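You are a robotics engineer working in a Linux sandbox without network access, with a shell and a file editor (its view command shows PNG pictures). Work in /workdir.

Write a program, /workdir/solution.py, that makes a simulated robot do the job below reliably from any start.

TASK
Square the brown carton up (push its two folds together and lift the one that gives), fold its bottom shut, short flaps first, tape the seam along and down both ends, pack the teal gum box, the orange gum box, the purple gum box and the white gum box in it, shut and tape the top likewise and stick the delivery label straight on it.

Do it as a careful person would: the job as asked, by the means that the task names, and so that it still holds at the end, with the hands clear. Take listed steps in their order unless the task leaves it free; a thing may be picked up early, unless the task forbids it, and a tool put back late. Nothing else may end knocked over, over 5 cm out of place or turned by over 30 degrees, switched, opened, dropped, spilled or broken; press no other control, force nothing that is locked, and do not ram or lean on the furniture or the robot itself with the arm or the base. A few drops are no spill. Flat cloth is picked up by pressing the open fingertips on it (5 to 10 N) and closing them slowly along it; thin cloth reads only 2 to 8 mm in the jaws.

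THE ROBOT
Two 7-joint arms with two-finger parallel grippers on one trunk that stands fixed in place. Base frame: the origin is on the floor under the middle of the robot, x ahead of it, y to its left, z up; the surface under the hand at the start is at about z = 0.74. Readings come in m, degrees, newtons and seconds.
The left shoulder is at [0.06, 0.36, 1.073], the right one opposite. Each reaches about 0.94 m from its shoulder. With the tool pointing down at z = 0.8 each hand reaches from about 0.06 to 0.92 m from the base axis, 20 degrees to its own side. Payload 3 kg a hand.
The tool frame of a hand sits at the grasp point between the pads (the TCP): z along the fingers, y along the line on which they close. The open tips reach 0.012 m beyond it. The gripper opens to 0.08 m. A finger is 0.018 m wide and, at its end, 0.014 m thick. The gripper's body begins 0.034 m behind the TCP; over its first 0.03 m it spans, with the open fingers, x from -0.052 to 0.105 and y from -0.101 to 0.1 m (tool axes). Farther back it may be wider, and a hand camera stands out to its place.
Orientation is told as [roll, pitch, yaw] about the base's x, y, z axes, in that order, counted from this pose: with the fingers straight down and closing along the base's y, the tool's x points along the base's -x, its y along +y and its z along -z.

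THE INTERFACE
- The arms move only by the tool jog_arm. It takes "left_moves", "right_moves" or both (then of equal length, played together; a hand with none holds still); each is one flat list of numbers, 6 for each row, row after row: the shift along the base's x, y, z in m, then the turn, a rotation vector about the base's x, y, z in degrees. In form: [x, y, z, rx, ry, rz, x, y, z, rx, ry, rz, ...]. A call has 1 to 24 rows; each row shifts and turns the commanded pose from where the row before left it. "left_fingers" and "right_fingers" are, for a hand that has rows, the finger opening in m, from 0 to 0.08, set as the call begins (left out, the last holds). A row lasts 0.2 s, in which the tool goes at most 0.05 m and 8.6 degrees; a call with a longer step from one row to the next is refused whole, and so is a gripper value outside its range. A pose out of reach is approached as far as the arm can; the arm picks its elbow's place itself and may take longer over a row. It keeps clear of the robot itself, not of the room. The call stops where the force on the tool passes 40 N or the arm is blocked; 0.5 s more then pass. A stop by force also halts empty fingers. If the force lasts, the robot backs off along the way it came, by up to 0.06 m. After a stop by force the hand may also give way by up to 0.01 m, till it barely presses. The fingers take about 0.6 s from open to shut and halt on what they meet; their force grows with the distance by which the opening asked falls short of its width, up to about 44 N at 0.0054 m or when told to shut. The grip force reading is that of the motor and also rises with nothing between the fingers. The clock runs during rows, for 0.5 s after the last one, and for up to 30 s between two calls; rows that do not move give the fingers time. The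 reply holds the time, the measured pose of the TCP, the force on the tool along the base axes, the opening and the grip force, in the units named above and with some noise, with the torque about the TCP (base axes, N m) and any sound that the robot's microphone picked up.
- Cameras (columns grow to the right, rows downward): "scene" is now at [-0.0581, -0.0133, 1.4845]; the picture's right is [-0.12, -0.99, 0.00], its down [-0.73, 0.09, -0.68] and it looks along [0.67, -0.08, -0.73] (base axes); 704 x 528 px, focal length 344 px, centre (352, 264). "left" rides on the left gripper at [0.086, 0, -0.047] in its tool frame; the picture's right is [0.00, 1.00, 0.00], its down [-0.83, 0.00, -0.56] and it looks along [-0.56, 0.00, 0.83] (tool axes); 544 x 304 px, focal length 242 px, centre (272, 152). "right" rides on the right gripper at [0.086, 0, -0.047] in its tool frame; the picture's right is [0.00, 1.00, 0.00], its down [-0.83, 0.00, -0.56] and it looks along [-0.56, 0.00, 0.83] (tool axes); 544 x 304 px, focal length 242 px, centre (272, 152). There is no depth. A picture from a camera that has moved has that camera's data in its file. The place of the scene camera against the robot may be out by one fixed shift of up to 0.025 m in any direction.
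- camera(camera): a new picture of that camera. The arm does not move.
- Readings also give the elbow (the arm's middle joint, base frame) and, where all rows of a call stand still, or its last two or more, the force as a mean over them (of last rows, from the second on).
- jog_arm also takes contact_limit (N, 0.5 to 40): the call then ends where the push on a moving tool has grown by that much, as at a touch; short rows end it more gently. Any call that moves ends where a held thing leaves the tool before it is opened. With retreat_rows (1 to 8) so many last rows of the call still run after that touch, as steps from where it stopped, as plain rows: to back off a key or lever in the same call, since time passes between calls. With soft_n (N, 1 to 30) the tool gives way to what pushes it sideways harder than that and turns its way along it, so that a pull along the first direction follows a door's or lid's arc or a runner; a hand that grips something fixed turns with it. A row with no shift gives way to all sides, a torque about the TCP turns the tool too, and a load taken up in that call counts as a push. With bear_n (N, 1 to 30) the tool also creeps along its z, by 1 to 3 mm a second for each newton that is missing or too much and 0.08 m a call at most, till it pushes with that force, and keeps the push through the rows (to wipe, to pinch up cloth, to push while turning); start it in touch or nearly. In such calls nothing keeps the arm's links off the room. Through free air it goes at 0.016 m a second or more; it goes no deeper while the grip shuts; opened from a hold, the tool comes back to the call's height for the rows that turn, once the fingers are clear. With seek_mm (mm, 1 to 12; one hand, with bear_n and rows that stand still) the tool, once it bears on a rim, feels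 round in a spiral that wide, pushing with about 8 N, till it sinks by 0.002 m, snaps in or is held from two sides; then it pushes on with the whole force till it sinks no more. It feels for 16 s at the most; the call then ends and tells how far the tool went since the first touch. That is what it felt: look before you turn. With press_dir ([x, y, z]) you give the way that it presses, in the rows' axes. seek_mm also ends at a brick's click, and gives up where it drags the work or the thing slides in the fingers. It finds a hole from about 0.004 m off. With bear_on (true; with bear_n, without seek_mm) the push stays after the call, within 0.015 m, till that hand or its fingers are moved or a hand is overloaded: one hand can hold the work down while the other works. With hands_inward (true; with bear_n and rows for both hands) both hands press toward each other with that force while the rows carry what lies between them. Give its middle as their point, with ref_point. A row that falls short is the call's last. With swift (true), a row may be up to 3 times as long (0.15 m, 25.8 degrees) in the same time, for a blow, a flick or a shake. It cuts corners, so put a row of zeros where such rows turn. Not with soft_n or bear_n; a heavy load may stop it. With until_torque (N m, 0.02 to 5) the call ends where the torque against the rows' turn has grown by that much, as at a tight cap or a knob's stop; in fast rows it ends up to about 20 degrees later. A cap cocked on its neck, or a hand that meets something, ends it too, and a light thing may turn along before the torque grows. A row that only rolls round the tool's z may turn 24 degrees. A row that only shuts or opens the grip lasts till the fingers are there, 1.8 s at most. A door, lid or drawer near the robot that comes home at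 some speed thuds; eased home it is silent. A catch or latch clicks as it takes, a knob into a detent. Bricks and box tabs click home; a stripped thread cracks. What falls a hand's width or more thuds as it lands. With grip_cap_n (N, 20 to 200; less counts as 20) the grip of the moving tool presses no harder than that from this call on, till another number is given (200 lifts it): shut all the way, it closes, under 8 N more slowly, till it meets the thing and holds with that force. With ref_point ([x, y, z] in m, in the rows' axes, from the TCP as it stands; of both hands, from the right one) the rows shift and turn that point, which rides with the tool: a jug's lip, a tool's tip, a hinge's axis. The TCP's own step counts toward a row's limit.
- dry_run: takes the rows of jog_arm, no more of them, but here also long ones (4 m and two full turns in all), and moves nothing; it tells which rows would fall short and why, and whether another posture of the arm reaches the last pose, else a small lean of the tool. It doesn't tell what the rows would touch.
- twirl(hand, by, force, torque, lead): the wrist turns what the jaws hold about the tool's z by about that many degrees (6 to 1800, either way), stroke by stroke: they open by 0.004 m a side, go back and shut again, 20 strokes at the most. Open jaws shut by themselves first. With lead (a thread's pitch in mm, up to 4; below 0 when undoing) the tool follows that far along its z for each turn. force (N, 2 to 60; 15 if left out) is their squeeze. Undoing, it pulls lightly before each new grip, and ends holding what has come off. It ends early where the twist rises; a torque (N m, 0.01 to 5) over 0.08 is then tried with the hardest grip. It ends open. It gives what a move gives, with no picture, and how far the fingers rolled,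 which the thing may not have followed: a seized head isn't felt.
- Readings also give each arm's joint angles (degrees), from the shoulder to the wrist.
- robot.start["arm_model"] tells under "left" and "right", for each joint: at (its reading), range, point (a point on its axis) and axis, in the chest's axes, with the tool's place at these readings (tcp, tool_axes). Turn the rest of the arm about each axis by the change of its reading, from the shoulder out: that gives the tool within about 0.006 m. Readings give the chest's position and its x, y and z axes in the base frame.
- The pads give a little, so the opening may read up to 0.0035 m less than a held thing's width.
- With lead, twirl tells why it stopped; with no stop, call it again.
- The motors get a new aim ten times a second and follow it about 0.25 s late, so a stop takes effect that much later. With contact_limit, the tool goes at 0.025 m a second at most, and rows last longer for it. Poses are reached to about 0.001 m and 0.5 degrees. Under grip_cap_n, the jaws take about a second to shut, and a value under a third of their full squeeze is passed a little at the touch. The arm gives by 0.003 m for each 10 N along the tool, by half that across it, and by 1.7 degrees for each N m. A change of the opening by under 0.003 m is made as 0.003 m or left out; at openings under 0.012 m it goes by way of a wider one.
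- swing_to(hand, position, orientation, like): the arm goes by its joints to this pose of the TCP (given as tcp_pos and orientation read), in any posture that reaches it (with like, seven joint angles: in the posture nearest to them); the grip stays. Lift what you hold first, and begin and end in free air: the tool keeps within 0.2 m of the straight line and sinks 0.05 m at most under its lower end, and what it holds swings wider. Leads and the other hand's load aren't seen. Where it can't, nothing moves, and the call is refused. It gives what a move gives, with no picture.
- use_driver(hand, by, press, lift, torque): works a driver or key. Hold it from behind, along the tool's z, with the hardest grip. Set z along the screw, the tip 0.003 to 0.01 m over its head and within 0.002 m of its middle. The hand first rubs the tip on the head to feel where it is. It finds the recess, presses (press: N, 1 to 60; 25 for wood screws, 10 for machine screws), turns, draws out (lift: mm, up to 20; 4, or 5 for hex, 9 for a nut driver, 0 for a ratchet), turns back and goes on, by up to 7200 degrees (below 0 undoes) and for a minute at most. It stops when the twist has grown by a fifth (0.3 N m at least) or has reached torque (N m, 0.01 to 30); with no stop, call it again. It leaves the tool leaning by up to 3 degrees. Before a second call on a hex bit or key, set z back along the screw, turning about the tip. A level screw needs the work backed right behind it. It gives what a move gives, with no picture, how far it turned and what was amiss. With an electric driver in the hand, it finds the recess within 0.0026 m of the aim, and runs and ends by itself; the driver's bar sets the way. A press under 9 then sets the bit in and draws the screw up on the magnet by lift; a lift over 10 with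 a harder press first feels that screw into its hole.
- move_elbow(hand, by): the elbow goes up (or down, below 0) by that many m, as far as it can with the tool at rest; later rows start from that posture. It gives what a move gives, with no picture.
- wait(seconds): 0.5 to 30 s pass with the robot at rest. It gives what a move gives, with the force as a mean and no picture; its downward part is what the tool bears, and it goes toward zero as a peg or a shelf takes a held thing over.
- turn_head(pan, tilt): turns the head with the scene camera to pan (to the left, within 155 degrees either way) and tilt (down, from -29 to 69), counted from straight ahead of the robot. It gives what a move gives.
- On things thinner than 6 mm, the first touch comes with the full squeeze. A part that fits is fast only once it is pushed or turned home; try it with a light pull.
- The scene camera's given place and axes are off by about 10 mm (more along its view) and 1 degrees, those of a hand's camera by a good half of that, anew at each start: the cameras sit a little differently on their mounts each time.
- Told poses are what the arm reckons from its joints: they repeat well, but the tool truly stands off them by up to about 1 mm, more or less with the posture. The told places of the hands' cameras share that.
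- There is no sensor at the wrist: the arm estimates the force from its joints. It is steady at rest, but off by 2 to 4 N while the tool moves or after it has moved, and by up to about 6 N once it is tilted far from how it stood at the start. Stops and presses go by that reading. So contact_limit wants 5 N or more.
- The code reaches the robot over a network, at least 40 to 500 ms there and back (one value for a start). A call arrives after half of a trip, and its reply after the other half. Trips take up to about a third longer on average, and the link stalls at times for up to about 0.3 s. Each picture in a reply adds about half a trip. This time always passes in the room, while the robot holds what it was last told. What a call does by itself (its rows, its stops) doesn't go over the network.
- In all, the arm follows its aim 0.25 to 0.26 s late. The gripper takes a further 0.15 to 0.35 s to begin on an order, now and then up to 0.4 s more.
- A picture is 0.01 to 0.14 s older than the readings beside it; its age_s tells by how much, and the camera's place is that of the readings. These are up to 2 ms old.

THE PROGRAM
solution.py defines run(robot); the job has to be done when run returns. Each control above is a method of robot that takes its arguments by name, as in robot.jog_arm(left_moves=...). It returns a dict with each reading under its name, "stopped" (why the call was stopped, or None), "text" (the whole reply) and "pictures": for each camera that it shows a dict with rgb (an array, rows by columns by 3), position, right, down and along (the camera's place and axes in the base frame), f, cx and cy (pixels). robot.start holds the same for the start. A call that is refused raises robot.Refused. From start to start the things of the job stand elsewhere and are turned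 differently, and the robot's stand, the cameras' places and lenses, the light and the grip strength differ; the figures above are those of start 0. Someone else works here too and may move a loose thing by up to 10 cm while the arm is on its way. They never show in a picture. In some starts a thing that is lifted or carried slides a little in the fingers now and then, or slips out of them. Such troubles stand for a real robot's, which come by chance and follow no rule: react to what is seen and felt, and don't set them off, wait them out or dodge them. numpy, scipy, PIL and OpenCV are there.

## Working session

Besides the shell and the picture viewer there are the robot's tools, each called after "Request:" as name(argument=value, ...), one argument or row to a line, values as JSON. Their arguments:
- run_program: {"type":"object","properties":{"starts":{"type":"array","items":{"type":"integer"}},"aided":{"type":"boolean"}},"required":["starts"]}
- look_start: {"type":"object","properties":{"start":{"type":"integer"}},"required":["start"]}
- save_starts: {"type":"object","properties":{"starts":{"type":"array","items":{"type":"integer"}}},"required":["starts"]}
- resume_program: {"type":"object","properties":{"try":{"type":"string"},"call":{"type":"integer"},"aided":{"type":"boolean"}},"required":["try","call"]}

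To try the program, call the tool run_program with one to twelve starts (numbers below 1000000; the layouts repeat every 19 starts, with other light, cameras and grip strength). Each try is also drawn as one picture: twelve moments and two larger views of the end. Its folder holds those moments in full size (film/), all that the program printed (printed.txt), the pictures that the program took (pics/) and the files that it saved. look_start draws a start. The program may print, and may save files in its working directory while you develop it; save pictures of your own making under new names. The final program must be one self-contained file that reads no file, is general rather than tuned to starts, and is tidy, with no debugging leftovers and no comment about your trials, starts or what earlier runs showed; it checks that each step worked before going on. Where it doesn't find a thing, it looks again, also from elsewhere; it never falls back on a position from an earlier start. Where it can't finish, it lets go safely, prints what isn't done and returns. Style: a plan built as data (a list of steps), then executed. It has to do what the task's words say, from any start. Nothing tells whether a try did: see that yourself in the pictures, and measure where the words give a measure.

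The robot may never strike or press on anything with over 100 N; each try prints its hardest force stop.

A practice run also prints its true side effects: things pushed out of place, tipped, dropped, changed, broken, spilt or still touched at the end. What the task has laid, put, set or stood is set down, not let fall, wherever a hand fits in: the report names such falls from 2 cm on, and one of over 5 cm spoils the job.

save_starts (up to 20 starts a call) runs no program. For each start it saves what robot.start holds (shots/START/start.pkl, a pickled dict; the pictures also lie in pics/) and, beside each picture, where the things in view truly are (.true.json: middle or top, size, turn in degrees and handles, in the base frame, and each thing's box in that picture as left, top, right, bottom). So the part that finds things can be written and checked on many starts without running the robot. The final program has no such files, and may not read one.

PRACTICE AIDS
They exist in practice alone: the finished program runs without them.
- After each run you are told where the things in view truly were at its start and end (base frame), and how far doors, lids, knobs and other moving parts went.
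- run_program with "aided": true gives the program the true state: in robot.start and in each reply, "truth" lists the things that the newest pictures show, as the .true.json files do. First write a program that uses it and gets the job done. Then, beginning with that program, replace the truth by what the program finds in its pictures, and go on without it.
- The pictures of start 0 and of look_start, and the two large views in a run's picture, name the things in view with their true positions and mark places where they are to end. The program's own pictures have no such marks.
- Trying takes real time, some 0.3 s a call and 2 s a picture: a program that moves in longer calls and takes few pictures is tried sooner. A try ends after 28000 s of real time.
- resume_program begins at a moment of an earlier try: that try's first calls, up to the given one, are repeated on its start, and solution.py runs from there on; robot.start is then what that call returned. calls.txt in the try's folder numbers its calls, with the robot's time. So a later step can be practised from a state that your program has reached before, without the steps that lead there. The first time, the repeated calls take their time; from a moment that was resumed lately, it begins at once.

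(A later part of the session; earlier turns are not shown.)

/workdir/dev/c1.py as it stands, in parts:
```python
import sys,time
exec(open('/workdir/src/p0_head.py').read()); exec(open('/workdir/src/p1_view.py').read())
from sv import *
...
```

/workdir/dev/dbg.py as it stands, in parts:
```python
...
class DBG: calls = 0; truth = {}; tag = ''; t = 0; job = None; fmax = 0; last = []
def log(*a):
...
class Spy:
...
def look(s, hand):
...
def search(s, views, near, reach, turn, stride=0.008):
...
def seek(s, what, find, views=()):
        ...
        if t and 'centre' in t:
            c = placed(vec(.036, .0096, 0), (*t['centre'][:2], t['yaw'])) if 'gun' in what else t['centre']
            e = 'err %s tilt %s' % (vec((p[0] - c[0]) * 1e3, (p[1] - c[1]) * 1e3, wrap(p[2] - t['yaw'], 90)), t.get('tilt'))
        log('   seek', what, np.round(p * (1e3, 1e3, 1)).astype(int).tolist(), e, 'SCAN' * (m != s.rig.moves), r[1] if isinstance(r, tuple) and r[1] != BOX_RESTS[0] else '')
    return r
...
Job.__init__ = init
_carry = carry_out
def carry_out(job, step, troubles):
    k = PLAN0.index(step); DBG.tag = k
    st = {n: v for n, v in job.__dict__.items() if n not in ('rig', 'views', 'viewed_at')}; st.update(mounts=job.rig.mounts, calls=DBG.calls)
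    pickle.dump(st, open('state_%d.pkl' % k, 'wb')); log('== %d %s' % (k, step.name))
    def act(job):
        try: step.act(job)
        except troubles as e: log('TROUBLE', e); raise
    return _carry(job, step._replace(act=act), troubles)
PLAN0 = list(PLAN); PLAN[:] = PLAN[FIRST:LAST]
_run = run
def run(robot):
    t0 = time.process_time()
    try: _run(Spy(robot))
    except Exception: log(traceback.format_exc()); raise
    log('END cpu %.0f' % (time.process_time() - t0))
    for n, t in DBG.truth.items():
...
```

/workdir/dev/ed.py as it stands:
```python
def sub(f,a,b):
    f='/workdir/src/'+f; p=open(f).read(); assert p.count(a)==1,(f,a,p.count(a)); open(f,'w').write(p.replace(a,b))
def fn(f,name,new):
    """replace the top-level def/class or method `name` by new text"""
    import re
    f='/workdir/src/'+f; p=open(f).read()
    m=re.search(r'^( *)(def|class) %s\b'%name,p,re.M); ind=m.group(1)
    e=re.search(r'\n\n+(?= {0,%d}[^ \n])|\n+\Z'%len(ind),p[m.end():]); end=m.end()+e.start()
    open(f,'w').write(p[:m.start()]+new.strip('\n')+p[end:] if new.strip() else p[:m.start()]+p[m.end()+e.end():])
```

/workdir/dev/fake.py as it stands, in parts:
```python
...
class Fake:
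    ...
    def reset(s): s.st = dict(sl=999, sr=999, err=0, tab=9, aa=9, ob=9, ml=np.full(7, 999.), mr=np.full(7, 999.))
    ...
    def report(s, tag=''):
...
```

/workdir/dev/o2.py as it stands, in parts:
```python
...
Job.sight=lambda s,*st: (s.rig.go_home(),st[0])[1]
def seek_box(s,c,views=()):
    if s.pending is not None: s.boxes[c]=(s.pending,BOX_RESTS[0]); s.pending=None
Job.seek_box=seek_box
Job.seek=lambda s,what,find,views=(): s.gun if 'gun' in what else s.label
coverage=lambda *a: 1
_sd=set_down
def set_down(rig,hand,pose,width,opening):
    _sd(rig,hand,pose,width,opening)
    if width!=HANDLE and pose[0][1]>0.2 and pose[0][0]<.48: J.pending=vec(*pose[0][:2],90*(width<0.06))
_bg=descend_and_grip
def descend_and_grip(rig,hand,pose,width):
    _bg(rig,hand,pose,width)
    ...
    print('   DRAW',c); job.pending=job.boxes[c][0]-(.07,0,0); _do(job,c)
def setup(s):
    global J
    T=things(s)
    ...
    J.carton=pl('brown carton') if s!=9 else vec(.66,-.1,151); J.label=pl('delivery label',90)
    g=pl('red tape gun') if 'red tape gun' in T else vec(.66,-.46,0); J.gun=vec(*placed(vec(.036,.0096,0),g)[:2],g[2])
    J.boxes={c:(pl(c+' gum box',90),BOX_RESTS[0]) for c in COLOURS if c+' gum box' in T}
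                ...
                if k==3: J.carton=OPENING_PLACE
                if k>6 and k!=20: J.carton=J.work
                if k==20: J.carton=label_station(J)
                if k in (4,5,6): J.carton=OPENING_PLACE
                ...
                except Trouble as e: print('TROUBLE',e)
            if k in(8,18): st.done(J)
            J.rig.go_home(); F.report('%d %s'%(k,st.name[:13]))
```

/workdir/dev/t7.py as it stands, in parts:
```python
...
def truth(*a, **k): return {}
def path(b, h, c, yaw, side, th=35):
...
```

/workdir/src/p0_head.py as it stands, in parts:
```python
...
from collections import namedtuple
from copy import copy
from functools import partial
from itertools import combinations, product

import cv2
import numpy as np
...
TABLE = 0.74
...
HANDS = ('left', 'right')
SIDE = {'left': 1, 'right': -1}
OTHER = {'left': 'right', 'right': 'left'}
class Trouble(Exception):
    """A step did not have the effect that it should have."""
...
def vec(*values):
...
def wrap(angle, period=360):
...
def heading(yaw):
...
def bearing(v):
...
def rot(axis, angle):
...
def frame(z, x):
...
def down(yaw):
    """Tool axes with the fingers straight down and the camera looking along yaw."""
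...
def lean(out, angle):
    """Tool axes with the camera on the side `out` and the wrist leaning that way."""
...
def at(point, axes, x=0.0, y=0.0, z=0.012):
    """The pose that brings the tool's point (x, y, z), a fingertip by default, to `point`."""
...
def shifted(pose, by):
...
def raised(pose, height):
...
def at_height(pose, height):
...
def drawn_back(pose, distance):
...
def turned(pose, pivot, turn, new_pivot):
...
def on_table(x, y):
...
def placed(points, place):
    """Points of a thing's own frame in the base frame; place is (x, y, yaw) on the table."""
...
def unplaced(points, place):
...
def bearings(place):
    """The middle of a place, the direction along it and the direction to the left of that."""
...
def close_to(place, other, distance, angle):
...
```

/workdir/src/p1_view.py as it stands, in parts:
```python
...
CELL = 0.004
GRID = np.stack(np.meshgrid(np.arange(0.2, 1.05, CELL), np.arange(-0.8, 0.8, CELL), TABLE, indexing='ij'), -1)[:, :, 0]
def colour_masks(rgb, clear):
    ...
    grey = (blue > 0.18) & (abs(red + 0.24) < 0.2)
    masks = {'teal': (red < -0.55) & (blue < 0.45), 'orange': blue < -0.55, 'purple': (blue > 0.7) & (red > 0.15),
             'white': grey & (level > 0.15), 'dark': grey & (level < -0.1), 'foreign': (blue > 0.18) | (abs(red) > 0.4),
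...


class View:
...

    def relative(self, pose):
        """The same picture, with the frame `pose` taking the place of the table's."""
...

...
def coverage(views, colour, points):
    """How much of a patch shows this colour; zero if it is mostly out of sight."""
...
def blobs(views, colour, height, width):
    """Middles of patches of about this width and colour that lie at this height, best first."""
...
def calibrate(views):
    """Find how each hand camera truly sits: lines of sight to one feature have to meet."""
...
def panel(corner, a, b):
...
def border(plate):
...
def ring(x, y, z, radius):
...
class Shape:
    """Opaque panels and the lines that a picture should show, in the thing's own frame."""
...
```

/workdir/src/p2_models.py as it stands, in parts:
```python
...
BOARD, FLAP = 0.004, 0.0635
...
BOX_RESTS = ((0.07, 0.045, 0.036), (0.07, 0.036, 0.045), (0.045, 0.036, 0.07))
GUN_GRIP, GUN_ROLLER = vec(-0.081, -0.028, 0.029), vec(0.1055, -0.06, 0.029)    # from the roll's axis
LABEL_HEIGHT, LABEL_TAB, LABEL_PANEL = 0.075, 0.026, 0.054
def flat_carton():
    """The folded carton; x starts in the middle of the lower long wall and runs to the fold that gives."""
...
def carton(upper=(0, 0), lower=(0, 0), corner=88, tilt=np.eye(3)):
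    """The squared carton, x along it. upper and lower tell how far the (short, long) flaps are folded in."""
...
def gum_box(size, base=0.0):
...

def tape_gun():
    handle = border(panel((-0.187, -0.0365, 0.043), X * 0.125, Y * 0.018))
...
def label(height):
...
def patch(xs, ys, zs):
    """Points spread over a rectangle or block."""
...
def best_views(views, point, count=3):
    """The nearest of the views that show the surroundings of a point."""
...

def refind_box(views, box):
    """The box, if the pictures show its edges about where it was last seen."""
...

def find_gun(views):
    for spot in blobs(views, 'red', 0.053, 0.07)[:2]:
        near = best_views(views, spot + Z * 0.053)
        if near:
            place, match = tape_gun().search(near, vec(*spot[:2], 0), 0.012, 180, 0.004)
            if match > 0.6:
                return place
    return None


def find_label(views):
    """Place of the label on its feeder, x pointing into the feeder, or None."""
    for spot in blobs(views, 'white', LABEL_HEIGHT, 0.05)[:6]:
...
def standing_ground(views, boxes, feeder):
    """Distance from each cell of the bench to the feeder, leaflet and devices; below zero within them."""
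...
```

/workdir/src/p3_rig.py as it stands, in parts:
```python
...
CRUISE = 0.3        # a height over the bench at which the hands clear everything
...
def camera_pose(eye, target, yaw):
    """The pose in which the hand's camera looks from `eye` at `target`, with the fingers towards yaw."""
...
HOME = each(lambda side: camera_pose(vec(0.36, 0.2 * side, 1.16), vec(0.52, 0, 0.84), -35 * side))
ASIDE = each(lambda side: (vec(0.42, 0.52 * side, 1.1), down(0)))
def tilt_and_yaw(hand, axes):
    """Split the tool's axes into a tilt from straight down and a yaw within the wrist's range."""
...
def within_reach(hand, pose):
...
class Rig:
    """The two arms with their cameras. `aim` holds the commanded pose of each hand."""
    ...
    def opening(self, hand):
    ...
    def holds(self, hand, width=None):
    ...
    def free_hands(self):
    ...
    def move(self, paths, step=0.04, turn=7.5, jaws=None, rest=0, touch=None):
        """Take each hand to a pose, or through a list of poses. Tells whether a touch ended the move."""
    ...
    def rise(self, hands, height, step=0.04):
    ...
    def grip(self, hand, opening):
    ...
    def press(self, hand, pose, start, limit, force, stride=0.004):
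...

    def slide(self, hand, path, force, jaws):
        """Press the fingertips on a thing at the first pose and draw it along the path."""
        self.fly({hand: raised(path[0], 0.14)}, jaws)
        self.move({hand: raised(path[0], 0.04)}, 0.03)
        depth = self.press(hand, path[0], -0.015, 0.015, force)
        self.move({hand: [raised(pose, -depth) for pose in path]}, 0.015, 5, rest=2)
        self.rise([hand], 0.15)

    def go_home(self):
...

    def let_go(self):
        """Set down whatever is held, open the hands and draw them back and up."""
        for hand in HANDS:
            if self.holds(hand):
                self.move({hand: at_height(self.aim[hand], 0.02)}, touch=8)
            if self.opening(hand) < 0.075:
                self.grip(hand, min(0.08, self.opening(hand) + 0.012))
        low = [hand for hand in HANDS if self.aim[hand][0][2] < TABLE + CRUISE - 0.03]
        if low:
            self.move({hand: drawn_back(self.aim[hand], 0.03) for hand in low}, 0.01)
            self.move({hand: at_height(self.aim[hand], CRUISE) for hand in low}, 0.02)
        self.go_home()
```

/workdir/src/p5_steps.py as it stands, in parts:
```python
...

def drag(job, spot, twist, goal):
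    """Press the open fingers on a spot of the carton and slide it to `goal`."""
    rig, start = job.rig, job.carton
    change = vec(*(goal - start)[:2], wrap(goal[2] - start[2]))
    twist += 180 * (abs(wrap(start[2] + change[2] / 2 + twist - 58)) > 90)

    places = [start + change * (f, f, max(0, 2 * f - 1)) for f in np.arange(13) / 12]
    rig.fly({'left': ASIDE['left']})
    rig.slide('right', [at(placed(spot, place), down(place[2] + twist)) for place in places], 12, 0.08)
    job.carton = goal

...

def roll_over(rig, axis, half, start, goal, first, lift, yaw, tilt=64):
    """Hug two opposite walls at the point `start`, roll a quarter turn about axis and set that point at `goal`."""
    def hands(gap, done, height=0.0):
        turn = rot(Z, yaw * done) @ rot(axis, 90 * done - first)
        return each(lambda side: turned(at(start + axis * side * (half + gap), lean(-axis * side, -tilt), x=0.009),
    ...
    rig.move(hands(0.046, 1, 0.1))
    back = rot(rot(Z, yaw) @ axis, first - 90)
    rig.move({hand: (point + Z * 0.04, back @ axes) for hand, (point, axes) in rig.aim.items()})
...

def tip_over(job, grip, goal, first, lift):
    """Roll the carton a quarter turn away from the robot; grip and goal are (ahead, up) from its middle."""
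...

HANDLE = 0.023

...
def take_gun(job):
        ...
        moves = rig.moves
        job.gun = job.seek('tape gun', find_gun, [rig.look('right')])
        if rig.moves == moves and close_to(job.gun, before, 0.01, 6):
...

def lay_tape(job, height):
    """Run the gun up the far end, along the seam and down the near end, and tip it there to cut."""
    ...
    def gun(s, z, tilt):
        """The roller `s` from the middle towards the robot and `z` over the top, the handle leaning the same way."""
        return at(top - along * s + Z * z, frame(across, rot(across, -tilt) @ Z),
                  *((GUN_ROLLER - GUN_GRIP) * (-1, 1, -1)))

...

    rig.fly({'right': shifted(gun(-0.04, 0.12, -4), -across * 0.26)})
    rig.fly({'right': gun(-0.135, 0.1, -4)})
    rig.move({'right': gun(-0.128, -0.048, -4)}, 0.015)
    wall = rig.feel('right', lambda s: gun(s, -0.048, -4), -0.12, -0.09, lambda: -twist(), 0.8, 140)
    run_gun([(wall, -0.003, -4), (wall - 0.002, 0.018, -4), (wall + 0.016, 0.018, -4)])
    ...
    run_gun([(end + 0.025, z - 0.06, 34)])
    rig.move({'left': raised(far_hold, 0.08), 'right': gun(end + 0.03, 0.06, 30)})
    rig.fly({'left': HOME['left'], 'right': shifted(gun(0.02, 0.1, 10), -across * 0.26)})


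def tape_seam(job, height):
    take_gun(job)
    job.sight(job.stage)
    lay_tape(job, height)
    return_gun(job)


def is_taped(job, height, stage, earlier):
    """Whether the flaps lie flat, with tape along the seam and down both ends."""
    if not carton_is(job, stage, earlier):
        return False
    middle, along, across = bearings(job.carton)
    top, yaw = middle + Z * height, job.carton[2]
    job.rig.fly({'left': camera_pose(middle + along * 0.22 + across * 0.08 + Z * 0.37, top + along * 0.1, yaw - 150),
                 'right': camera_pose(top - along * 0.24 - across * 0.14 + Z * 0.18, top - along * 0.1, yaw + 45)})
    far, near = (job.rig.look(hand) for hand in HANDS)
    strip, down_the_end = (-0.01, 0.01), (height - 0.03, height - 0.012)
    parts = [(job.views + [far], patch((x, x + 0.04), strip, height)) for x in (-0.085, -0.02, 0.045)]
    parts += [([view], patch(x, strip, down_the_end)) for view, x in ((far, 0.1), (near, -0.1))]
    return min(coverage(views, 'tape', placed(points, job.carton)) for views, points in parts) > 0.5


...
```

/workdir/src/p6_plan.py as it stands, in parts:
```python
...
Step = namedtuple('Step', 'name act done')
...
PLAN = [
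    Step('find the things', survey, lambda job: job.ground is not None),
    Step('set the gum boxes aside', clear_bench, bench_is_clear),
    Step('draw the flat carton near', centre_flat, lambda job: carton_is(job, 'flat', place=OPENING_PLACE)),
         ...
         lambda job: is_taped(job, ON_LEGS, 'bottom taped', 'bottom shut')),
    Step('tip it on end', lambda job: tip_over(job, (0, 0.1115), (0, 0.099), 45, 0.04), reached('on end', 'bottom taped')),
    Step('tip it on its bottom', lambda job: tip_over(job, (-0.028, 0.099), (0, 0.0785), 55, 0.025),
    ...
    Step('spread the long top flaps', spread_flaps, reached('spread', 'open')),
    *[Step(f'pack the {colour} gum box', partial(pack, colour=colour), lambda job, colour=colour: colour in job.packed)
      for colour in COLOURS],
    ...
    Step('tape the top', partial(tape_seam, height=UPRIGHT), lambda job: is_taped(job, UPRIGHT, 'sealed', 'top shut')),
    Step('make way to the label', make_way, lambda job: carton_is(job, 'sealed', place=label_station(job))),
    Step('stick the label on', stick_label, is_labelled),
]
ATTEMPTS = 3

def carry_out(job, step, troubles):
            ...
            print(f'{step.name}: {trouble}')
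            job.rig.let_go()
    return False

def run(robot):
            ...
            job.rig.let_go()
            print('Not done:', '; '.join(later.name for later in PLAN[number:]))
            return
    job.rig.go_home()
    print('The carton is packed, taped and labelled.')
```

```bash
cd /workdir/dev; cp -r ../src ../src_v1; python3 - <<'E'
from ed import *
# ---- p0
p=open('/workdir/src/p0_head.py').read().rstrip('\n')+'\n'
p=p.replace("from copy import copy\n","from contextlib import suppress\n")
open('/workdir/src/p0_head.py','w').write(p)
# ---- p1
fn('p1_view.py','relative','')
sub('p1_view.py',"'orange': blue < -0.55","'orange': blue < -0.48")
# ---- p2
sub('p2_models.py',"GUN_GRIP, GUN_ROLLER = vec(-0.081, -0.028, 0.029), vec(0.1055, -0.06, 0.029)    # from the roll's axis",
 "GUN_ROLL, GUN_ROLLER = vec(0.081, 0.028, 0), vec(0.1865, -0.032, 0)     # from where the handle is gripped\nGUN_HEIGHT, HANDLE = 0.058, 0.023")
fn('p2_models.py','tape_gun','''
def tape_gun(upside_down, origin):
    """The tape gun lying flat, x from its handle to its roll; upside down it shows its side plate."""
    lines = border(panel((-0.106, -0.0085, 0.043), X * 0.125, Y * 0.018))
    if upside_down:
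        lines += ring(*GUN_ROLL[:2], 0.053, 0.054)[::2]
    else:
        for middle, radius in ((GUN_ROLL, 0.054), (GUN_ROLL, 0.038), (GUN_ROLLER, 0.0115)):
            lines += ring(*middle[:2], 0.053, radius)[::2]
    return Shape(lines=np.multiply(lines, (1, -1 if upside_down else 1, 1)) - origin, spacing=0.006)
''')
fn('p2_models.py','find_box','''
def find_box(views, colour, skip):
    """Place and size of the gum box of this colour on the bench, or None."""
    for spot in [spot for spot in blobs(views, colour, 0.036, 0.045) if not skip(spot)][:4]:
        near, fits = best_views(views, spot + Z * 0.036), []
        for size in BOX_RESTS if near else ():
            place, match = gum_box(size).search(near, vec(*spot[:2], 0), 0.025, 90, 0.005)
            top = placed(patch((-0.4, 0.4), (-0.4, 0.4), 1) * size, place)
            if match > 0.52 and coverage(near, colour, top) > 0.3:
                fits.append((match, place, size))
        if fits:
            return max(fits, key=itemgetter(0))[1:]
    return None
''')
fn('p2_models.py','find_gun','''
def find_gun(views):
    """Place of the tape gun and whether it lies upside down, or None. Its red hub or handle gives it away."""
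    spots = blobs(views, 'red', 0.05, 0.07)[:4]
    for (upside_down, origin, reach), spot in product(((False, GUN_ROLL, 0.012), (True, -0.04 * X, 0.04)), spots):
        near = best_views(views, spot + Z * 0.05)
        if near:
            place, match = tape_gun(upside_down, origin).search(near, vec(*spot[:2], 0), reach, 180, 0.004)
            if match > 0.6:
                return vec(*placed(-origin, place)[:2], place[2]), upside_down
    return None
''')
sub('p0_head.py',"from itertools import combinations, product\n","from itertools import combinations, product\nfrom operator import itemgetter\n")
# ---- p3
fn('p3_rig.py','flight','''
def flight(hand, start, goal, tip=np.zeros(3)):
    """A path on which the tool's point `tip` goes straight and the wrist stays within its range."""
    (tilt, yaw), (new_tilt, new_yaw) = tilt_and_yaw(hand, start[1]), tilt_and_yaw(hand, goal[1])
    here, there = start[0] + start[1] @ tip, goal[0] + goal[1] @ tip
    return [at(here + (there - here) * f,
               Rotation.from_rotvec(tilt + (new_tilt - tilt) * f).as_matrix() @ down(yaw + (new_yaw - yaw) * f), *tip)
            for f in np.arange(1, 7) / 6]
''')
fn('p3_rig.py','fly','''
    def fly(self, goals, jaws=None, tip=np.zeros(3)):
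        """Move briskly through free air."""
        paths = {hand: flight(hand, self.aim[hand], goal, tip) for hand, goal in goals.items()}
        self.move(paths, 0.049, 8.5, jaws, rest=1)
        self.aim.update({hand: self.pose(hand) for hand in goals})

    def hover(self, hand, pose, jaws=None):
        """Come to a pose from straight above, with the other hand out of the way."""
        self.fly({hand: at_height(pose, CRUISE), OTHER[hand]: ASIDE[OTHER[hand]]}, jaws)
        self.move({hand: pose}, rest=1)

    def climb(self, hand):
        self.move({hand: at_height(self.aim[hand], CRUISE)})
''')
fn('p3_rig.py','slide','''
    def slide(self, hand, path, force, jaws):
        """Press the fingertips on a thing at the first pose and draw it along the path."""
        self.hover(hand, raised(path[0], 0.05), jaws)
        depth = self.press(hand, path[0], -0.015, 0.015, force)
        self.move({hand: [raised(pose, -depth) for pose in path]}, 0.015, 5, rest=2)
        self.climb(hand)
''')
fn('p3_rig.py','let_go','''
    def let_go(self):
        """Set down whatever is held, open the hands and draw them back and up."""
        for hand in HANDS:
            if self.holds(hand):
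                self.move({hand: at_height(self.aim[hand], 0.02)}, 0.005, touch=8)
                self.grip(hand, min(0.08, self.opening(hand) + 0.012))
        low = [hand for hand in HANDS if self.aim[hand][0][2] < TABLE + CRUISE - 0.03]
        if low:
            self.move({hand: drawn_back(self.aim[hand], 0.03) for hand in low}, 0.01)
            self.move({hand: at_height(self.aim[hand], CRUISE) for hand in low}, 0.02)
        self.go_home()
''')
E
cat > /workdir/src/p4_job.py <<'E'


# ---------------------------------------------------------------- what is known of the bench

COLOURS = ('teal', 'orange', 'purple', 'white')
SLOTS = np.array([on_table(0.46, y) for y in (0.59, 0.49, 0.39, 0.29)] + [on_table(0.36, 0.26)])
OPENING_PLACE = vec(0.47, 0.0, -90)
STAGES = {
    'flat': flat_carton(),
    'square': carton(tilt=rot(X, 90)),
    'standing': carton(),
    'short flaps in': carton((90, 0)),
    'bottom shut': carton((90, 50)),
    'bottom taped': carton((90, 90)),
    'on end': carton((90, 90), tilt=rot(Y, 90)),
    'open': carton((0, 0), (90, 90), 93),
    'spread': carton((0, -55), (90, 90), 93),
    'top short flaps in': carton((58, -55), (90, 90), 93),
    'top shut': carton((88, 47), (90, 90), 93),
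    'sealed': carton((90, 90), (90, 90), 93),
}
# Places from which the bench is searched: the camera's x, its y outwards from the middle of the hand's half, z, yaw.
LOOKOUTS = ((0.40, 0.04, 1.08, 0), (0.52, 0.02, 1.14, 0), (0.58, 0.22, 1.12, 90), (0.64, 0.08, 1.12, 135),
            (0.5, 0.34, 1.14, 70), (0.36, 0.2, 1.14, 20))
HALVES = {'left': on_table(0.63, 0.10), 'right': on_table(0.63, -0.28)}


class Job:
    """The robot, and where the things were last seen."""

    def __init__(self, robot):
        self.rig = Rig(robot)
        self.stage, self.carton = 'flat', None
        self.boxes, self.packed = {}, {}
        self.gun_home, self.gun_away = None, False
        self.label = self.ground = None
        self.work = vec(0.53, 0.0, 5)
        self.views, self.viewed_at = [], None

    def scan(self):
        """Pictures of the bench from one lookout after the other; yields all that were taken so far."""
        views, hands = [], self.rig.free_hands()
        self.rig.go_home()
        for x, out, z, yaw in LOOKOUTS:
            self.rig.fly({hand: camera_pose(vec(x, HALVES[hand][1] + out * SIDE[hand], z), HALVES[hand],
                                            -yaw * SIDE[hand]) for hand in hands})
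            views = views + [self.rig.look(hand) for hand in hands]
            yield views

    def seek(self, what, find, views=()):
        """Find a thing in these pictures, or else in new ones from more and more places."""
        found = find(views) if views else None
        if found is None:
            found = next((found for found in map(find, self.scan()) if found is not None), None)
            self.rig.go_home()
        if found is None:
            raise Trouble(f'the {what} is not to be seen')
        return found

    def watch(self):
        """The pictures of the free hands from their home poses; new ones if anything has moved since."""
        self.rig.go_home()
        if self.viewed_at != self.rig.moves:
            self.views, self.viewed_at = [self.rig.look(hand) for hand in self.rig.free_hands()], self.rig.moves
        return self.views

    def sight(self, *stages):
        """Find the carton, and tell which of these stages it is at."""
        self.stage, self.carton = self.seek('carton', partial(find_carton, stages, self.carton), self.watch())
        return self.stage

    def room_at(self, points):
        cells = (points - GRID[0, 0])[:, :2] / CELL
        return ndimage.map_coordinates(self.ground, cells.T, order=1, mode='nearest')

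    def other_boxes(self, colour=None):
        return [box for name, box in self.boxes.items() if name != colour]

    def obstacles(self, but=None):
        """Places and sizes of the loose things that a hand has to stay clear of."""
        things = self.other_boxes(but) + [(self.label, (0.08, 0.05, LABEL_HEIGHT))]
        if self.stage != 'flat':
            things.append((self.carton, 2 * abs(STAGES[self.stage].points).max(0) * (1, 1, 0.5) + BOARD))
        return things

    def seek_box(self, colour, views=()):
        def taken(spot):
            return (self.ground is not None and self.room_at(spot[None])[0] < -0.03
                    or any(np.hypot(*(spot - place)[:2]) < 0.03 for place, _ in self.other_boxes(colour)))

        self.boxes[colour] = self.seek(colour + ' gum box', partial(find_box, colour=colour, skip=taken), views)

    def check_box(self, colour, hand):
        """Make sure that the hand's camera shows the box where it should be; if not, search for it."""
        found = refind_box([self.rig.look(hand)], self.boxes[colour])
        if found is None:
            self.rig.climb(hand)
            self.seek_box(colour)
            raise Trouble(f'the {colour} gum box was not where it should be')
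        self.boxes[colour] = found


def find_carton(stages, expected, views):
    """The stage and place that fit best, searched near the expected place first and then on the whole bench."""
    fits = []
    for area, enough in (((expected, 0.024, 10, 0.008), 0.42), ((vec(0.58, -0.08, 0), 0.24, 180, 0.012), 0.36)):
        fits += [(stage, *STAGES[stage].search(views[:4], *area)) for stage in stages]
        stage, place, match = max(fits, key=itemgetter(2))
        if match > min(enough, 0.35 if stage == 'flat' else 1):
            return stage, place
    return None


def find_flat_carton(views):
    place, match = STAGES['flat'].search(views[:4], vec(0.62, -0.12, 0), 0.24, 180, 0.012)
    return place if match > 0.36 else None


def survey(job):
    rig = job.rig
    views = next(views for views in job.scan() if len(views) == 8)
    rig.mounts = calibrate(views)
    job.carton = job.seek('carton', find_flat_carton, views)
    job.gun_home, _ = job.seek('tape gun', find_gun, views)
    job.label = job.seek('label', find_label, views)
    for colour in COLOURS:
        job.seek_box(colour, views)
    job.work[0] = np.clip(job.label[0] - 0.235, 0.515, 0.53)
    job.ground = standing_ground(views, job.boxes.values(), job.label)


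# ---------------------------------------------------------------- taking and setting down

HAND = np.vstack([patch((-0.02, 0.02), (-0.1, 0.1), -0.034), patch((-0.052, -0.03), (-0.016, 0.016), -0.046),
                  patch((0.075, 0.107), (-0.016, 0.016), -0.05), patch((-0.045, 0.045), (-0.1, 0.1), -0.1)])
FINGER = np.vstack([patch((-0.009, 0.009), (0, 0.014), 0.012), patch((-0.01, 0.01), (0, 0.026), -0.022)])


def clearance(job, pose, opening, things):
    """How far the open hand stays from these things and from all that stands at the back of the bench."""
    finger = FINGER + Y * opening / 2
    points = np.vstack([HAND, finger, finger * (1, -1, 1)]) @ pose[1].T + pose[0]
    apart, above = job.room_at(points), points[:, 2] - TABLE - 0.08
    gaps = [np.where(apart > 0, np.maximum(apart, above), (above + 2.5 * apart) / 2)]
    for place, size in things:
        gaps.append((abs(unplaced(points, place)) - np.multiply(size, (0.5, 0.5, 1))).max(1))
    return np.min(gaps)


def roomiest(job, strokes, things):
    """The hand and the stroke of its fingertips that leave the most room."""
    options = []
    for hand, stroke in product(HANDS, strokes):
        if all(within_reach(hand, pose) for pose in stroke) and stroke[-1][0][0] > 0.38:
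            start, end = (clearance(job, pose, 0.012, things) for pose in stroke)
            options.append((3 * min(start, 0.01) + min(end, 0.1) + 0.01 * SIDE[hand] * stroke[0][0][1], hand, stroke))
    if not options:
        raise Trouble('no hand can get at the thing')
    return max(options, key=itemgetter(0))[1:]


def draw_out(job, place, size, things):
    """Slide a thing that leaves the hand no room into the open, pressing on the trailing part of its top."""
    strokes = []
    for way in range(90, 271, 45):
        behind = 1 / max(abs(heading(way - place[2])[:2]) / np.multiply(size[:2], 0.5)) - 0.01
        pose = at(placed(Z * size[2], place) - heading(way) * behind, lean(heading(way), 25), x=-0.009)
        strokes.append([pose, shifted(pose, heading(way) * 0.08)])
    job.rig.slide(*roomiest(job, strokes, things), 7, 0.012)


def descend_and_grip(rig, hand, pose, width):
    rig.move({hand: raised(pose, 0.06)})
    if rig.move({hand: pose}, 0.005, touch=12):
        raise Trouble('the fingers met something on the way down')
    rig.grip(hand, 0.0)
    if not rig.holds(hand, width):
        rig.grip(hand, 0.08 if rig.holds(hand) else 0.012)
        raise Trouble('the grip is not as wide as it should be')


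def set_down(rig, hand, pose, width, opening):
    rig.move({hand: raised(pose, 0.03)}, 0.03)
    if not rig.holds(hand, width):
        raise Trouble('the load has left the fingers')
    rig.move({hand: pose}, 0.005, touch=10)
    rig.grip(hand, opening)


# ---------------------------------------------------------------- gum boxes

Grasp = namedtuple('Grasp', 'cost room hand pose width slot')
BOX_LENGTH, BOX_WIDTH, BOX_HEIGHT = BOX_RESTS[0]


def gape(width):
    return min(0.08, width + 0.022)


def grasps(job, colour):
    """The ways to take a box and set it on a free slot, each with a cost that is lower the safer it is."""
    place, size = job.boxes[colour]
    free = [slot for slot in SLOTS
            if all(np.hypot(*(slot - other)[:2]) > 0.085 for other, _ in job.other_boxes(colour))]
    for hand, quarter, tilt in product(HANDS, range(4), (0, 15, 25)):
        width = size[1 - quarter % 2]
        pose = placed(Z * (size[2] - 0.001), place), lean(-heading(place[2] + 90 * quarter), tilt)
        ends = [(slot + Z * size[2], lean(Y * SIDE[hand], tilt)) for slot in free]
        ends = [end for end in ends if within_reach(hand, end) and within_reach(hand, raised(end, 0.13))]
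        if ends and within_reach(hand, pose) and within_reach(hand, raised(pose, 0.13)):
            room = min(clearance(job, pose, gape(width), job.obstacles(colour)), 0.012)
            cost = (-1000 * room + abs(tilt) / 15 + 3 * (width > 0.06) + (hand == 'right')
                    + abs(tilt_and_yaw(hand, pose[1])[1] + 30 * SIDE[hand]) / 90)
            yield Grasp(cost, room, hand, pose, width, ends[0])


def best_grasp(job, colour):
    return min(grasps(job, colour), key=itemgetter(0), default=Grasp(np.inf, 0, *[None] * 4))


def pick_box(job, colour, hand, pose, width):
    """Look at a box again from just above it, and grip it."""
    before = job.boxes[colour][0]
    job.rig.hover(hand, drawn_back(pose, 0.13), gape(width))
    job.check_box(colour, hand)
    now = job.boxes[colour][0]
    pose = turned(pose, on_table(*before[:2]), rot(Z, now[2] - before[2]), on_table(*now[:2]))
    descend_and_grip(job.rig, hand, pose, width)


def lay_flat(job, colour):
    """Push a box that stands on a narrow side over, near its top."""
    rig, (place, size) = job.rig, job.boxes[colour]
    strokes = [[at(placed(vec(0, way * s, size[2] - 0.006), place), down(place[2] + 90 * facing)) for s in (-0.04, 0.02)]
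               for way, facing in product((1, -1), repeat=2)]
    hand, (start, end) = roomiest(job, strokes, job.obstacles(colour))
    rig.hover(hand, raised(start, 0.06), 0.012)
    if not rig.move({hand: start}, 0.005, touch=12):
        rig.move({hand: end}, 0.006)
    rig.climb(hand)


def in_slot(job, colour):
    place, size = job.boxes[colour]
    return size == BOX_RESTS[0] and np.hypot(*(SLOTS[:, :2] - place[:2]).T).min() < 0.03


def park(job, colour):
    """Bring a box a step nearer to lying flat on a slot."""
    rig, (place, size), grasp = job.rig, job.boxes[colour], best_grasp(job, colour)
    if grasp.room < 0.006:
        draw_out(job, place, size, job.obstacles(colour))
        job.seek_box(colour)
    elif size != BOX_RESTS[0]:
        lay_flat(job, colour)
        job.seek_box(colour)
    else:
        hand, height = grasp.hand, 0.1 if job.stage == 'flat' else 0.19
        pick_box(job, colour, hand, grasp.pose, grasp.width)
        rig.rise([hand], height)
        rig.fly({hand: raised(grasp.slot, height)})
        turn = bearing(grasp.slot[1][:, 1]) - bearing(grasp.pose[1][:, 1])
        job.boxes[colour] = vec(*grasp.slot[0][:2], place[2] + turn), size
        try:
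            set_down(rig, hand, grasp.slot, grasp.width, gape(grasp.width))
        finally:
            rig.move({hand: drawn_back(grasp.slot, 0.13)}, rest=1)
            job.check_box(colour, hand)
        rig.climb(hand)


def loose_boxes(job):
    return [colour for colour in job.boxes if not in_slot(job, colour)]


def clear_bench(job):
    """Set the boxes aside, the easiest first."""
    for _ in range(2 * len(COLOURS)):
        if loose_boxes(job):
            park(job, min(loose_boxes(job), key=lambda colour: best_grasp(job, colour).cost))


def lower_stack(job):
    """The end of the carton that holds fewer boxes, and the height of its top."""
    count, end = min((list(job.packed.values()).count(end), end) for end in (-1, 1))
    return end, 2 * BOARD + count * BOX_HEIGHT


def pack(job, colour):
    """Carry a box in from the side and lay it on the lower of the two stacks in the carton."""
    rig = job.rig
    clear_bench(job)
    middle, along, across = bearings(job.carton)
    end, level = lower_stack(job)
    place, _ = job.boxes[colour]
    pick_box(job, colour, 'left', (placed(Z * (BOX_HEIGHT + 0.002), place), down(wrap(place[2] + 45, 180) - 45)), BOX_WIDTH)
    pose = middle + along * end * 0.04 + Z * max(0.0665, level + BOX_HEIGHT + 0.002), frame(-Z, -along * end)
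    over = at_height(pose, 0.21)
    rig.rise(['left'], 0.1)
    rig.fly({'left': shifted(over, across * 0.2)})
    rig.move({'left': over}, rest=1)
    set_down(rig, 'left', pose, BOX_WIDTH, BOX_WIDTH + 0.008)
    rig.climb('left')


def is_packed(job, colour):
    job.sight('spread')
    for spot in blobs(job.views, colour, lower_stack(job)[1] + BOX_HEIGHT, BOX_WIDTH):
        inside = unplaced(spot, job.carton)
        if (abs(inside[:2]) < (0.08, 0.055)).all():
            job.packed[colour] = 1 if inside[0] > 0 else -1
            del job.boxes[colour]
            return True
    return False
E
python3 - <<'E'
from ed import *
fn('p5_steps.py','drag','''
def drag(job, spot, twist, goal):
    """Press the open fingers on a spot of the carton and slide it to `goal`."""
    start = job.carton
    change = vec(*(goal - start)[:2], wrap(goal[2] - start[2]))
    twist += 180 * (abs(wrap(start[2] + change[2] / 2 + twist - 58)) > 90)
    places = [start + change * (f, f, max(0, 2 * f - 1)) for f in np.arange(13) / 12]
    job.rig.slide('right', [at(placed(spot, place), down(place[2] + twist)) for place in places], 12, 0.08)
    job.carton = goal
''')
sub('p5_steps.py','''def roll_over(rig, axis, half, start, goal, first, lift, yaw, tilt=64):
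    """Hug two opposite walls at the point `start`, roll a quarter turn about axis and set that point at `goal`."""
    def hands(gap, done, height=0.0):
        turn = rot(Z, yaw * done) @ rot(axis, 90 * done - first)''','''def roll_over(rig, axis, half, start, goal, first, lift, yaw, tilt=64, roll=90):
    """Hug two opposite walls at the point `start`, roll the carton about axis and set that point at `goal`."""
    def hands(gap, done, height=0.0):
        turn = rot(Z, yaw * done) @ rot(axis, roll * done - first)''')
sub('p5_steps.py',"first - 90)","first - roll)")
fn('p5_steps.py','tip_over','''
def tip_over(job, grip, goal, first, lift, roll=90):
    """Roll the carton away from the robot onto the work place; grip and goal are (ahead, up) from its middle."""
    start = vec(*job.carton[:2], wrap(job.carton[2], 180))
    job.carton = job.work
    roll_over(job.rig, heading(start[2] + 90), 0.0665, placed(vec(grip[0], 0, grip[1]), start),
              placed(vec(goal[0], 0, goal[1]), job.work), first, lift, job.work[2] - start[2], roll=roll)
''')
p=open('/workdir/src/p5_steps.py').read()
a=p.index("HANDLE = 0.023"); b=p.index("def lay_tape")
p=p[:a]+'''ROLLER = GUN_ROLLER * (-1, 1, 1)        # in the frame of the hand that holds the gun
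TURNING_PLACE = vec(0.44, -0.24, -60)


def gun_grasp(place, back=0.0, turn=0):
    return placed(vec(-back, 0, GUN_HEIGHT / 2), place), down(place[2] + turn)


def see_gun(job, place):
    """Look for the gun from above the place where it should be, and else on the whole bench."""
    job.rig.hover('right', raised(gun_grasp(place, turn=180 * (not within_reach('right', gun_grasp(place)))), 0.16), 0.06)
    found = find_gun([job.rig.look('right')])
    if found is None:
        job.rig.climb('right')
        found = job.seek('tape gun', find_gun)
    return found


def turn_gun_over(rig):
    """Pass the gun to the left hand, which takes it from its other side and lays it down."""
    giver = vec(0.56, -0.2, TABLE + 0.28), frame(Y, Z)
    taker = giver[0] + Z * 0.025, frame(-Y, Z)
    rig.fly({'right': giver}, tip=ROLLER)
    rig.fly({'left': drawn_back(taker, 0.08)}, 0.06)
    rig.move({'left': taker}, 0.01, rest=1)
    rig.grip('left', 0.0)
    if not rig.holds('left', HANDLE):
        raise Trouble('the left hand has not got the gun')
    rig.grip('right', 0.06)
    rig.move({'right': drawn_back(giver, 0.1)}, 0.02)
    rig.fly({'right': ASIDE['right']})
    pose = gun_grasp(TURNING_PLACE, 0.025)
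    rig.fly({'left': raised(pose, 0.1)}, tip=ROLLER)
    set_down(rig, 'left', pose, HANDLE, 0.06)
    rig.climb('left')


def recover_gun(job):
    """Bring a gun that has left the fingers back to its place, the right side up."""
    rig = job.rig
    place, upside_down = job.seek('tape gun', find_gun)
    for _ in range(6):
        if not upside_down and close_to(place, job.gun_home, 0.02, 10):
            job.gun_away = False
            return
        turn = 180 * (not within_reach('right', gun_grasp(place)))
        if clearance(job, gun_grasp(place, turn=turn), 0.06, job.obstacles()) < 0.01:
            roll = placed(GUN_ROLL * (1, -1 if upside_down else 1, 1), place)
            draw_out(job, vec(*roll[:2], place[2]), (0.03, 0.03, GUN_HEIGHT), job.obstacles())
            place, upside_down = job.seek('tape gun', find_gun)
            continue
        before, (place, upside_down) = place, see_gun(job, place)
        if close_to(place, before, 0.01, 6):
            descend_and_grip(rig, 'right', gun_grasp(place, turn=turn), HANDLE)
            rig.rise(['right'], 0.24, 0.03)
            place = TURNING_PLACE if upside_down else job.gun_home
            if upside_down and not turn:
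                turn_gun_over(rig)
            else:
                rig.fly({'right': raised(gun_grasp(place, turn=turn), 0.24)})
                set_down(rig, 'right', gun_grasp(place, turn=turn), HANDLE, 0.06)
                rig.climb('right')
            place, upside_down = see_gun(job, place)
        if rig.aim['right'][0][2] < TABLE + CRUISE:
            rig.climb('right')
    raise Trouble('the tape gun is not back in its place')


def gun_rest(job):
    """Where the gun is held just off the bench, clear of the things at the back."""
    return shifted(gun_grasp(job.gun_home), Z * 0.07 - X * 0.12)


def take_gun(job):
    if job.gun_away:
        recover_gun(job)
    before, (job.gun_home, _) = job.gun_home, see_gun(job, job.gun_home)
    if not close_to(job.gun_home, before, 0.01, 6):
        raise Trouble('the tape gun was not where it should be')
    descend_and_grip(job.rig, 'right', gun_grasp(job.gun_home), HANDLE)
    job.gun_away = True
    job.rig.move({'right': [raised(gun_grasp(job.gun_home), 0.05), gun_rest(job)]}, 0.03)


def return_gun(job):
    rig, pose = job.rig, gun_grasp(job.gun_home)
    rig.fly({'right': gun_rest(job)}, tip=ROLLER)
    set_down(rig, 'right', pose, HANDLE, 0.06)
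    rig.move({'right': raised(pose, 0.16)}, rest=1)
    found = find_gun([rig.look('right')])
    job.gun_away = found is None or found[1] or not close_to(found[0], job.gun_home, 0.02, 10)
    rig.climb('right')


'''+p[b:]
p=p.replace('''        return at(top - along * s + Z * z, frame(across, rot(across, -tilt) @ Z),
                  *((GUN_ROLLER - GUN_GRIP) * (-1, 1, -1)))''','''        return at(top - along * s + Z * z, frame(across, rot(across, -tilt) @ Z), *ROLLER)''')
p=p.replace('''    rig.fly({'right': shifted(gun(-0.04, 0.12, -4), -across * 0.26)})
    rig.fly({'right': gun(-0.135, 0.1, -4)})
    rig.move({'right': gun(-0.128, -0.048, -4)}, 0.015)
''','''    rig.fly({'right': shifted(gun(-0.1, -0.02, -4), -across * 0.24)}, tip=ROLLER)
    rig.move({'right': [shifted(gun(-0.135, -0.048, -4), -across * 0.12), gun(-0.135, -0.048, -4)]}, 0.03)
''')
p=p.replace('''    rig.move({'left': raised(far_hold, 0.08), 'right': gun(end + 0.03, 0.06, 30)})
    rig.fly({'left': HOME['left'], 'right': shifted(gun(0.02, 0.1, 10), -across * 0.26)})
''','''    rig.move({'left': raised(far_hold, 0.08), 'right': shifted(gun(end + 0.04, -0.03, 30), -across * 0.14)})
    rig.fly({'left': HOME['left'], 'right': shifted(gun(0.08, -0.01, 15), -across * 0.26)})
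''')
open('/workdir/src/p5_steps.py','w').write(p)
fn('p5_steps.py','tape_seam','''
def tape_seam(job, height):
    rig = job.rig
    if job.gun_away:
        recover_gun(job)
        job.sight(job.stage)
    if not close_to(job.carton, job.work, 0.025, 7):
        tip_over(job, (0, height - 0.04), (0, height - 0.04), 0, 0, roll=0)
        job.sight(job.stage)
    take_gun(job)
    try:
        lay_tape(job, height)
    except Trouble:
        if rig.holds('right'):
            rig.rise(HANDS, 0.15, 0.02)
            rig.fly({'left': HOME['left'], 'right': shifted(rig.aim['right'], -Y * 0.25)})
        raise
    finally:
        if rig.holds('right'):
            return_gun(job)
''')
sub('p5_steps.py','''    if job.gun_away:
        recover_gun(job)
    before, (job.gun_home, _)''','''    before, (job.gun_home, _)''')
sub('p6_plan.py',"bench_is_clear","lambda job: not loose_boxes(job)")
sub('p6_plan.py',"lambda job, colour=colour: colour in job.packed","partial(is_packed, colour=colour)")
sub('p6_plan.py',"    Step('tip it on end'","    Step('put the tape gun back', recover_gun, lambda job: not job.gun_away),\n    Step('tip it on end'")
sub('p6_plan.py',"    Step('make way","    Step('put the tape gun back', recover_gun, lambda job: not job.gun_away),\n    Step('make way")
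sub('p6_plan.py',"ATTEMPTS = 3","ATTEMPTS = 6")
fn('p6_plan.py','carry_out','''
def carry_out(job, step, troubles):
    """Do a step until its check passes; tells whether it has."""
    for attempt in range(ATTEMPTS + 1):
        try:
            if step.done(job):
                return True
            if attempt < ATTEMPTS:
                step.act(job)
        except troubles as trouble:
            print(f'{step.name}: {trouble}')
            with suppress(*troubles):
                job.rig.let_go()
    return False
''')
sub('p6_plan.py',"            job.rig.let_go()\n            print('Not done:'","            print('Not done:'")
sub('p6_plan.py',"    job.rig.go_home()\n    print('The","    print('The")
E
grep -n "PLAN0.index" dbg.py; python3 build.py dev
```

```text
82:    k = PLAN0.index(step); DBG.tag = k
1609 lines
```

```bash
cd /workdir/dev; python3 - <<'E'
from ed import *
fn('p4_job.py','is_packed','''
def find_inside(job, colour, views):
    """The end of the carton at which the pictures show this box in it, or None."""
    for spot in blobs(views, colour, lower_stack(job)[1] + BOX_HEIGHT, BOX_WIDTH):
        along, across, _ = unplaced(spot, job.carton)
        if abs(along) < 0.08 and abs(across) < 0.055:
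            return 1 if along > 0 else -1
    return None


def is_packed(job, colour):
    job.sight('spread')
    if colour != job.carried:
        return False
    end = find_inside(job, colour, job.views)
    if end is None:
        middle = on_table(*job.carton[:2])
        job.rig.fly({'right': ASIDE['right'], 'left': camera_pose(middle + Z * 0.36, middle, job.carton[2])})
        end = find_inside(job, colour, [job.rig.look('left')])
    job.carried = None
    if end is None:
        job.seek_box(colour)
        return False
    job.packed[colour] = end
    del job.boxes[colour]
    return True
''')
sub('p4_job.py',"    job.carried = None\n    if end is None:\n        job.seek_box(colour)\n        return False\n    job.packed[colour] = end\n    del job.boxes[colour]\n    return True",
"    if end is None:\n        job.seek_box(colour)\n    else:\n        job.packed[colour] = end\n        del job.boxes[colour]\n    job.carried = None\n    return end is not None")
sub('p4_job.py',"self.boxes, self.packed = {}, {}","self.boxes, self.packed, self.carried = {}, {}, None")
sub('p4_job.py',"    pose = middle + along * end * 0.04","    job.carried = colour\n    pose = middle + along * end * 0.04")
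p=open('o2.py').read()
a=p.index("def seek_box"); b=p.index("def setup")
p=p[:a]+'''def seek_box(s,c,views=()):
    if s.pending is not None: s.boxes[c]=(s.pending,BOX_RESTS[0]); s.pending=None
Job.seek_box=seek_box; Job.check_box=lambda s,c,h: None
Job.seek=lambda s,what,find,views=(): s.gun if 'gun' in what else s.label
find_gun=lambda v: J.gun
coverage=lambda *a: 1
Rig.free_hands=lambda s: list(HANDS)
_do=draw_out
def draw_out(job,place,size,things):
    print('   DRAW',place); job.pending=place-(.08,0,0); _do(job,place,size,things)
'''+p[b:]
p=p.replace("J.gun=vec(*placed(vec(.036,.0096,0),g)[:2],g[2])","J.gun_home=vec(*placed(vec(-.045,-.0186,0),g)[:2],g[2]); J.gun=J.gun_home,False")
p=p.replace("k>6 and k!=20","k>6 and k!=22").replace("if k==20:","if k==22:").replace("k in(8,18)","k in(8,19)").replace("            J.rig.go_home(); F.report","            if 13<=k<=16: J.packed[COLOURS[k-13]]=lower_stack(J)[0]\n            J.rig.go_home(); F.report")
open('o2.py','w').write(p)
p=open('dbg.py').read()
p=p.replace("c = placed(vec(.036, .0096, 0), (*t['centre'][:2], t['yaw'])) if 'gun' in what","c = placed(vec(-.045, -.0186, 0), (*t['centre'][:2], t['yaw'])) if 'gun' in what").replace("and r[1] != BOX_RESTS[0] else","and r[1] and r[1] != BOX_RESTS[0] else")
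open('dbg.py','w').write(p)
E
python3 o2.py '[1,4,15,16]' 1,8,13,14,15,16,19 2>&1 | grep -v Warn
cat > q1.py <<'E'
from o2 import *
import o2
for x,y,z in ((.56,-.2,.28),(.5,-.2,.3),(.62,-.2,.3)):
    F,J=setup(12); J.rig.go_home(); J.carton=J.work
    J.rig.fly({'left':ASIDE['left'],'right':raised(gun_grasp(vec(.5,-.3,0)),.24)}); F.reset()
    src=open('/workdir/src/p5_steps.py').read(); a=src.index('def turn_gun_over'); b=src.index('def recover_gun')
    exec(src[a:b].replace('vec(0.56, -0.2, TABLE + 0.28)','vec(x,y,TABLE+z)'))
    turn_gun_over(J.rig); F.report(str((x,y,z)))
E
python3 q1.py 2>&1 | grep -v Warn
```

```text
== start 1
1 set the gum b  err   0 tab   56 arms  115 obst   32 | L j4:17 j6 10 | R j4:28 j6 53
8 tape the bott  err   0 tab   63 arms   45 obst  206 | L j4:20 j6 29 | R j4:6 j6 20
13 pack the teal err   0 tab   72 arms  115 obst  280 | L j4:17 j6 9 | R j4:28 j6 66
14 pack the oran err   0 tab   72 arms  115 obst  256 | L j4:21 j6 14 | R j4:28 j6 66
15 pack the purp err   0 tab   72 arms  115 obst  281 | L j4:18 j6 10 | R j4:28 j6 66
16 pack the whit err   0 tab   72 arms  115 obst  256 | L j4:25 j6 19 | R j4:28 j6 66
19 tape the top  err   0 tab   63 arms   45 obst  176 | L j4:17 j6 18 | R j4:8 j6 20
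== start 4
   DRAW [  0.789   0.27  -89.   ]
1 set the gum b  err   0 tab   35 arms  115 obst   -3 | L j4:20 j6 10 | R j4:28 j6 53
8 tape the bott  err   0 tab   63 arms   45 obst  117 | L j4:20 j6 29 | R j4:6 j6 25
13 pack the teal err   0 tab   72 arms  115 obst  196 | L j4:19 j6 12 | R j4:28 j6 66
14 pack the oran err   0 tab   72 arms  115 obst  176 | L j4:25 j6 22 | R j4:28 j6 66
15 pack the purp err   0 tab   72 arms  115 obst  196 | L j4:18 j6 10 | R j4:28 j6 66
16 pack the whit err   0 tab   72 arms  115 obst  176 | L j4:17 j6 10 | R j4:28 j6 66
19 tape the top  err   0 tab   63 arms   45 obst  116 | L j4:17 j6 18 | R j4:8 j6 25
== start 15
   DRAW [ 7.21e-01 -7.10e-02  7.70e+01]
1 set the gum b  err   0 tab   43 arms  115 obst   19 | L j1:3 j6 11 | R j4:28 j6 6
8 tape the bott  err   0 tab   63 arms   45 obst   53 | L j4:19 j6 29 | R j4:5 j6 22
13 pack the teal err   0 tab   72 arms  115 obst  155 | L j4:19 j6 17 | R j4:28 j6 66
14 pack the oran err   0 tab   72 arms  115 obst  130 | L j4:21 j6 16 | R j4:28 j6 66
15 pack the purp err   0 tab   72 arms  115 obst  155 | L j4:18 j6 10 | R j4:28 j6 66
16 pack the whit err   0 tab   72 arms  115 obst  130 | L j4:17 j6 9 | R j4:28 j6 66
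19 tape the top  err   0 tab   63 arms   45 obst   32 | L j4:16 j6 19 | R j4:7 j6 22
== start 16
   DRAW [ 7.84e-01 -9.20e-02  1.29e+02]
1 set the gum b  err   0 tab   43 arms   96 obst  -15 | L j7:16 j6 14 | R j4:28 j6 8
8 tape the bott  err   0 tab   63 arms   45 obst   57 | L j4:20 j6 29 | R j4:6 j6 24
13 pack the teal err   0 tab   72 arms  115 obst  158 | L j4:19 j6 12 | R j4:28 j6 66
14 pack the oran err   0 tab   72 arms  115 obst  133 | L j4:17 j6 11 | R j4:28 j6 66
15 pack the purp err   0 tab   72 arms  115 obst  158 | L j4:18 j6 9 | R j4:28 j6 66
16 pack the whit err   0 tab   72 arms  115 obst  133 | L j4:25 j6 18 | R j4:28 j6 66
19 tape the top  err   0 tab   63 arms   45 obst   36 | L j4:17 j6 18 | R j4:8 j6 24
(0.56, -0.2, 0.28) err   0 tab   63 arms   68 obst  165 | L j4:30 j6 13 | R j4:28 j6 46
(0.5, -0.2, 0.3) err   0 tab   63 arms   68 obst  224 | L j4:27 j6 10 | R j4:26 j6 46
(0.62, -0.2, 0.3) err   0 tab   63 arms   68 obst  185 | L j4:31 j6 15 | R j4:30 j6 47
```

```bash
cd /workdir/dev; python3 - <<'E'
from ed import *
sub('p5_steps.py',"vec(0.56, -0.2, TABLE + 0.28)","vec(0.6, -0.2, TABLE + 0.28)")
sub('p5_steps.py',"shifted(gun(end + 0.04, -0.03, 30), -across * 0.14)})","shifted(gun(end + 0.03, -0.02, 25), -across * 0.125)})")
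sub('p5_steps.py',"shifted(gun(0.08, -0.01, 15), -across * 0.26)})","shifted(gun(0.0, -0.01, 10), -across * 0.24)})")
E
python3 o2.py '[1]' 8,19 2>&1 | grep -v Warn
cat > x3.py <<'E'
def bondtest(job):
    rig = job.rig; job.tested = True
    def rel():
        job.watch(); c, l = DBG.truth['brown carton'], DBG.truth['delivery label']
        log('   LABEL rel', unplaced(vec(*l['centre']), (*c['centre'][:2], c['yaw'])) * 1e3, wrap(l['yaw'] - c['yaw'], 90), 'carton', c['centre'], c['yaw'])
    rel()
    middle, along, across = bearings(job.carton)
    p = at(middle + across * 0.033 + along * 0.012 + Z * 0.1, down(job.carton[2]))
    rig.slide('left', [p, shifted(p, -along * 0.02)], 3, 0.018)
    rel()
PLAN.append(Step('bond test', bondtest, lambda job: hasattr(job, 'tested'))); PLAN0.append(PLAN[-1])
E
cat > S <<'E'
#!/bin/bash
# summary of the last batch (or $1): only unusual lines
cd /workdir/runs; n=${1:-$(ls | tail -1 | cut -c1-3)}; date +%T
for d in ${n}_*; do echo "## $d"; grep -E "TROUBLE|REFUSED|SCAN|force |moved|!|\*|Trace|Error|END|LABEL|DROP" $d/log.txt | sed -E 's/; the commanded.*//; s/, /,/g; s/ \| C\[.*//' | cut -c1-${2:-150}; done
E
chmod +x S; python3 build.py dev 0 99 x3.py
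```

```text
== start 1
8 tape the bott  err   0 tab   63 arms   45 obst  206 | L j4:20 j6 28 | R j4:6 j6 20
19 tape the top  err   0 tab   63 arms   45 obst  176 | L j4:17 j6 18 | R j4:8 j6 20
1637 lines
```

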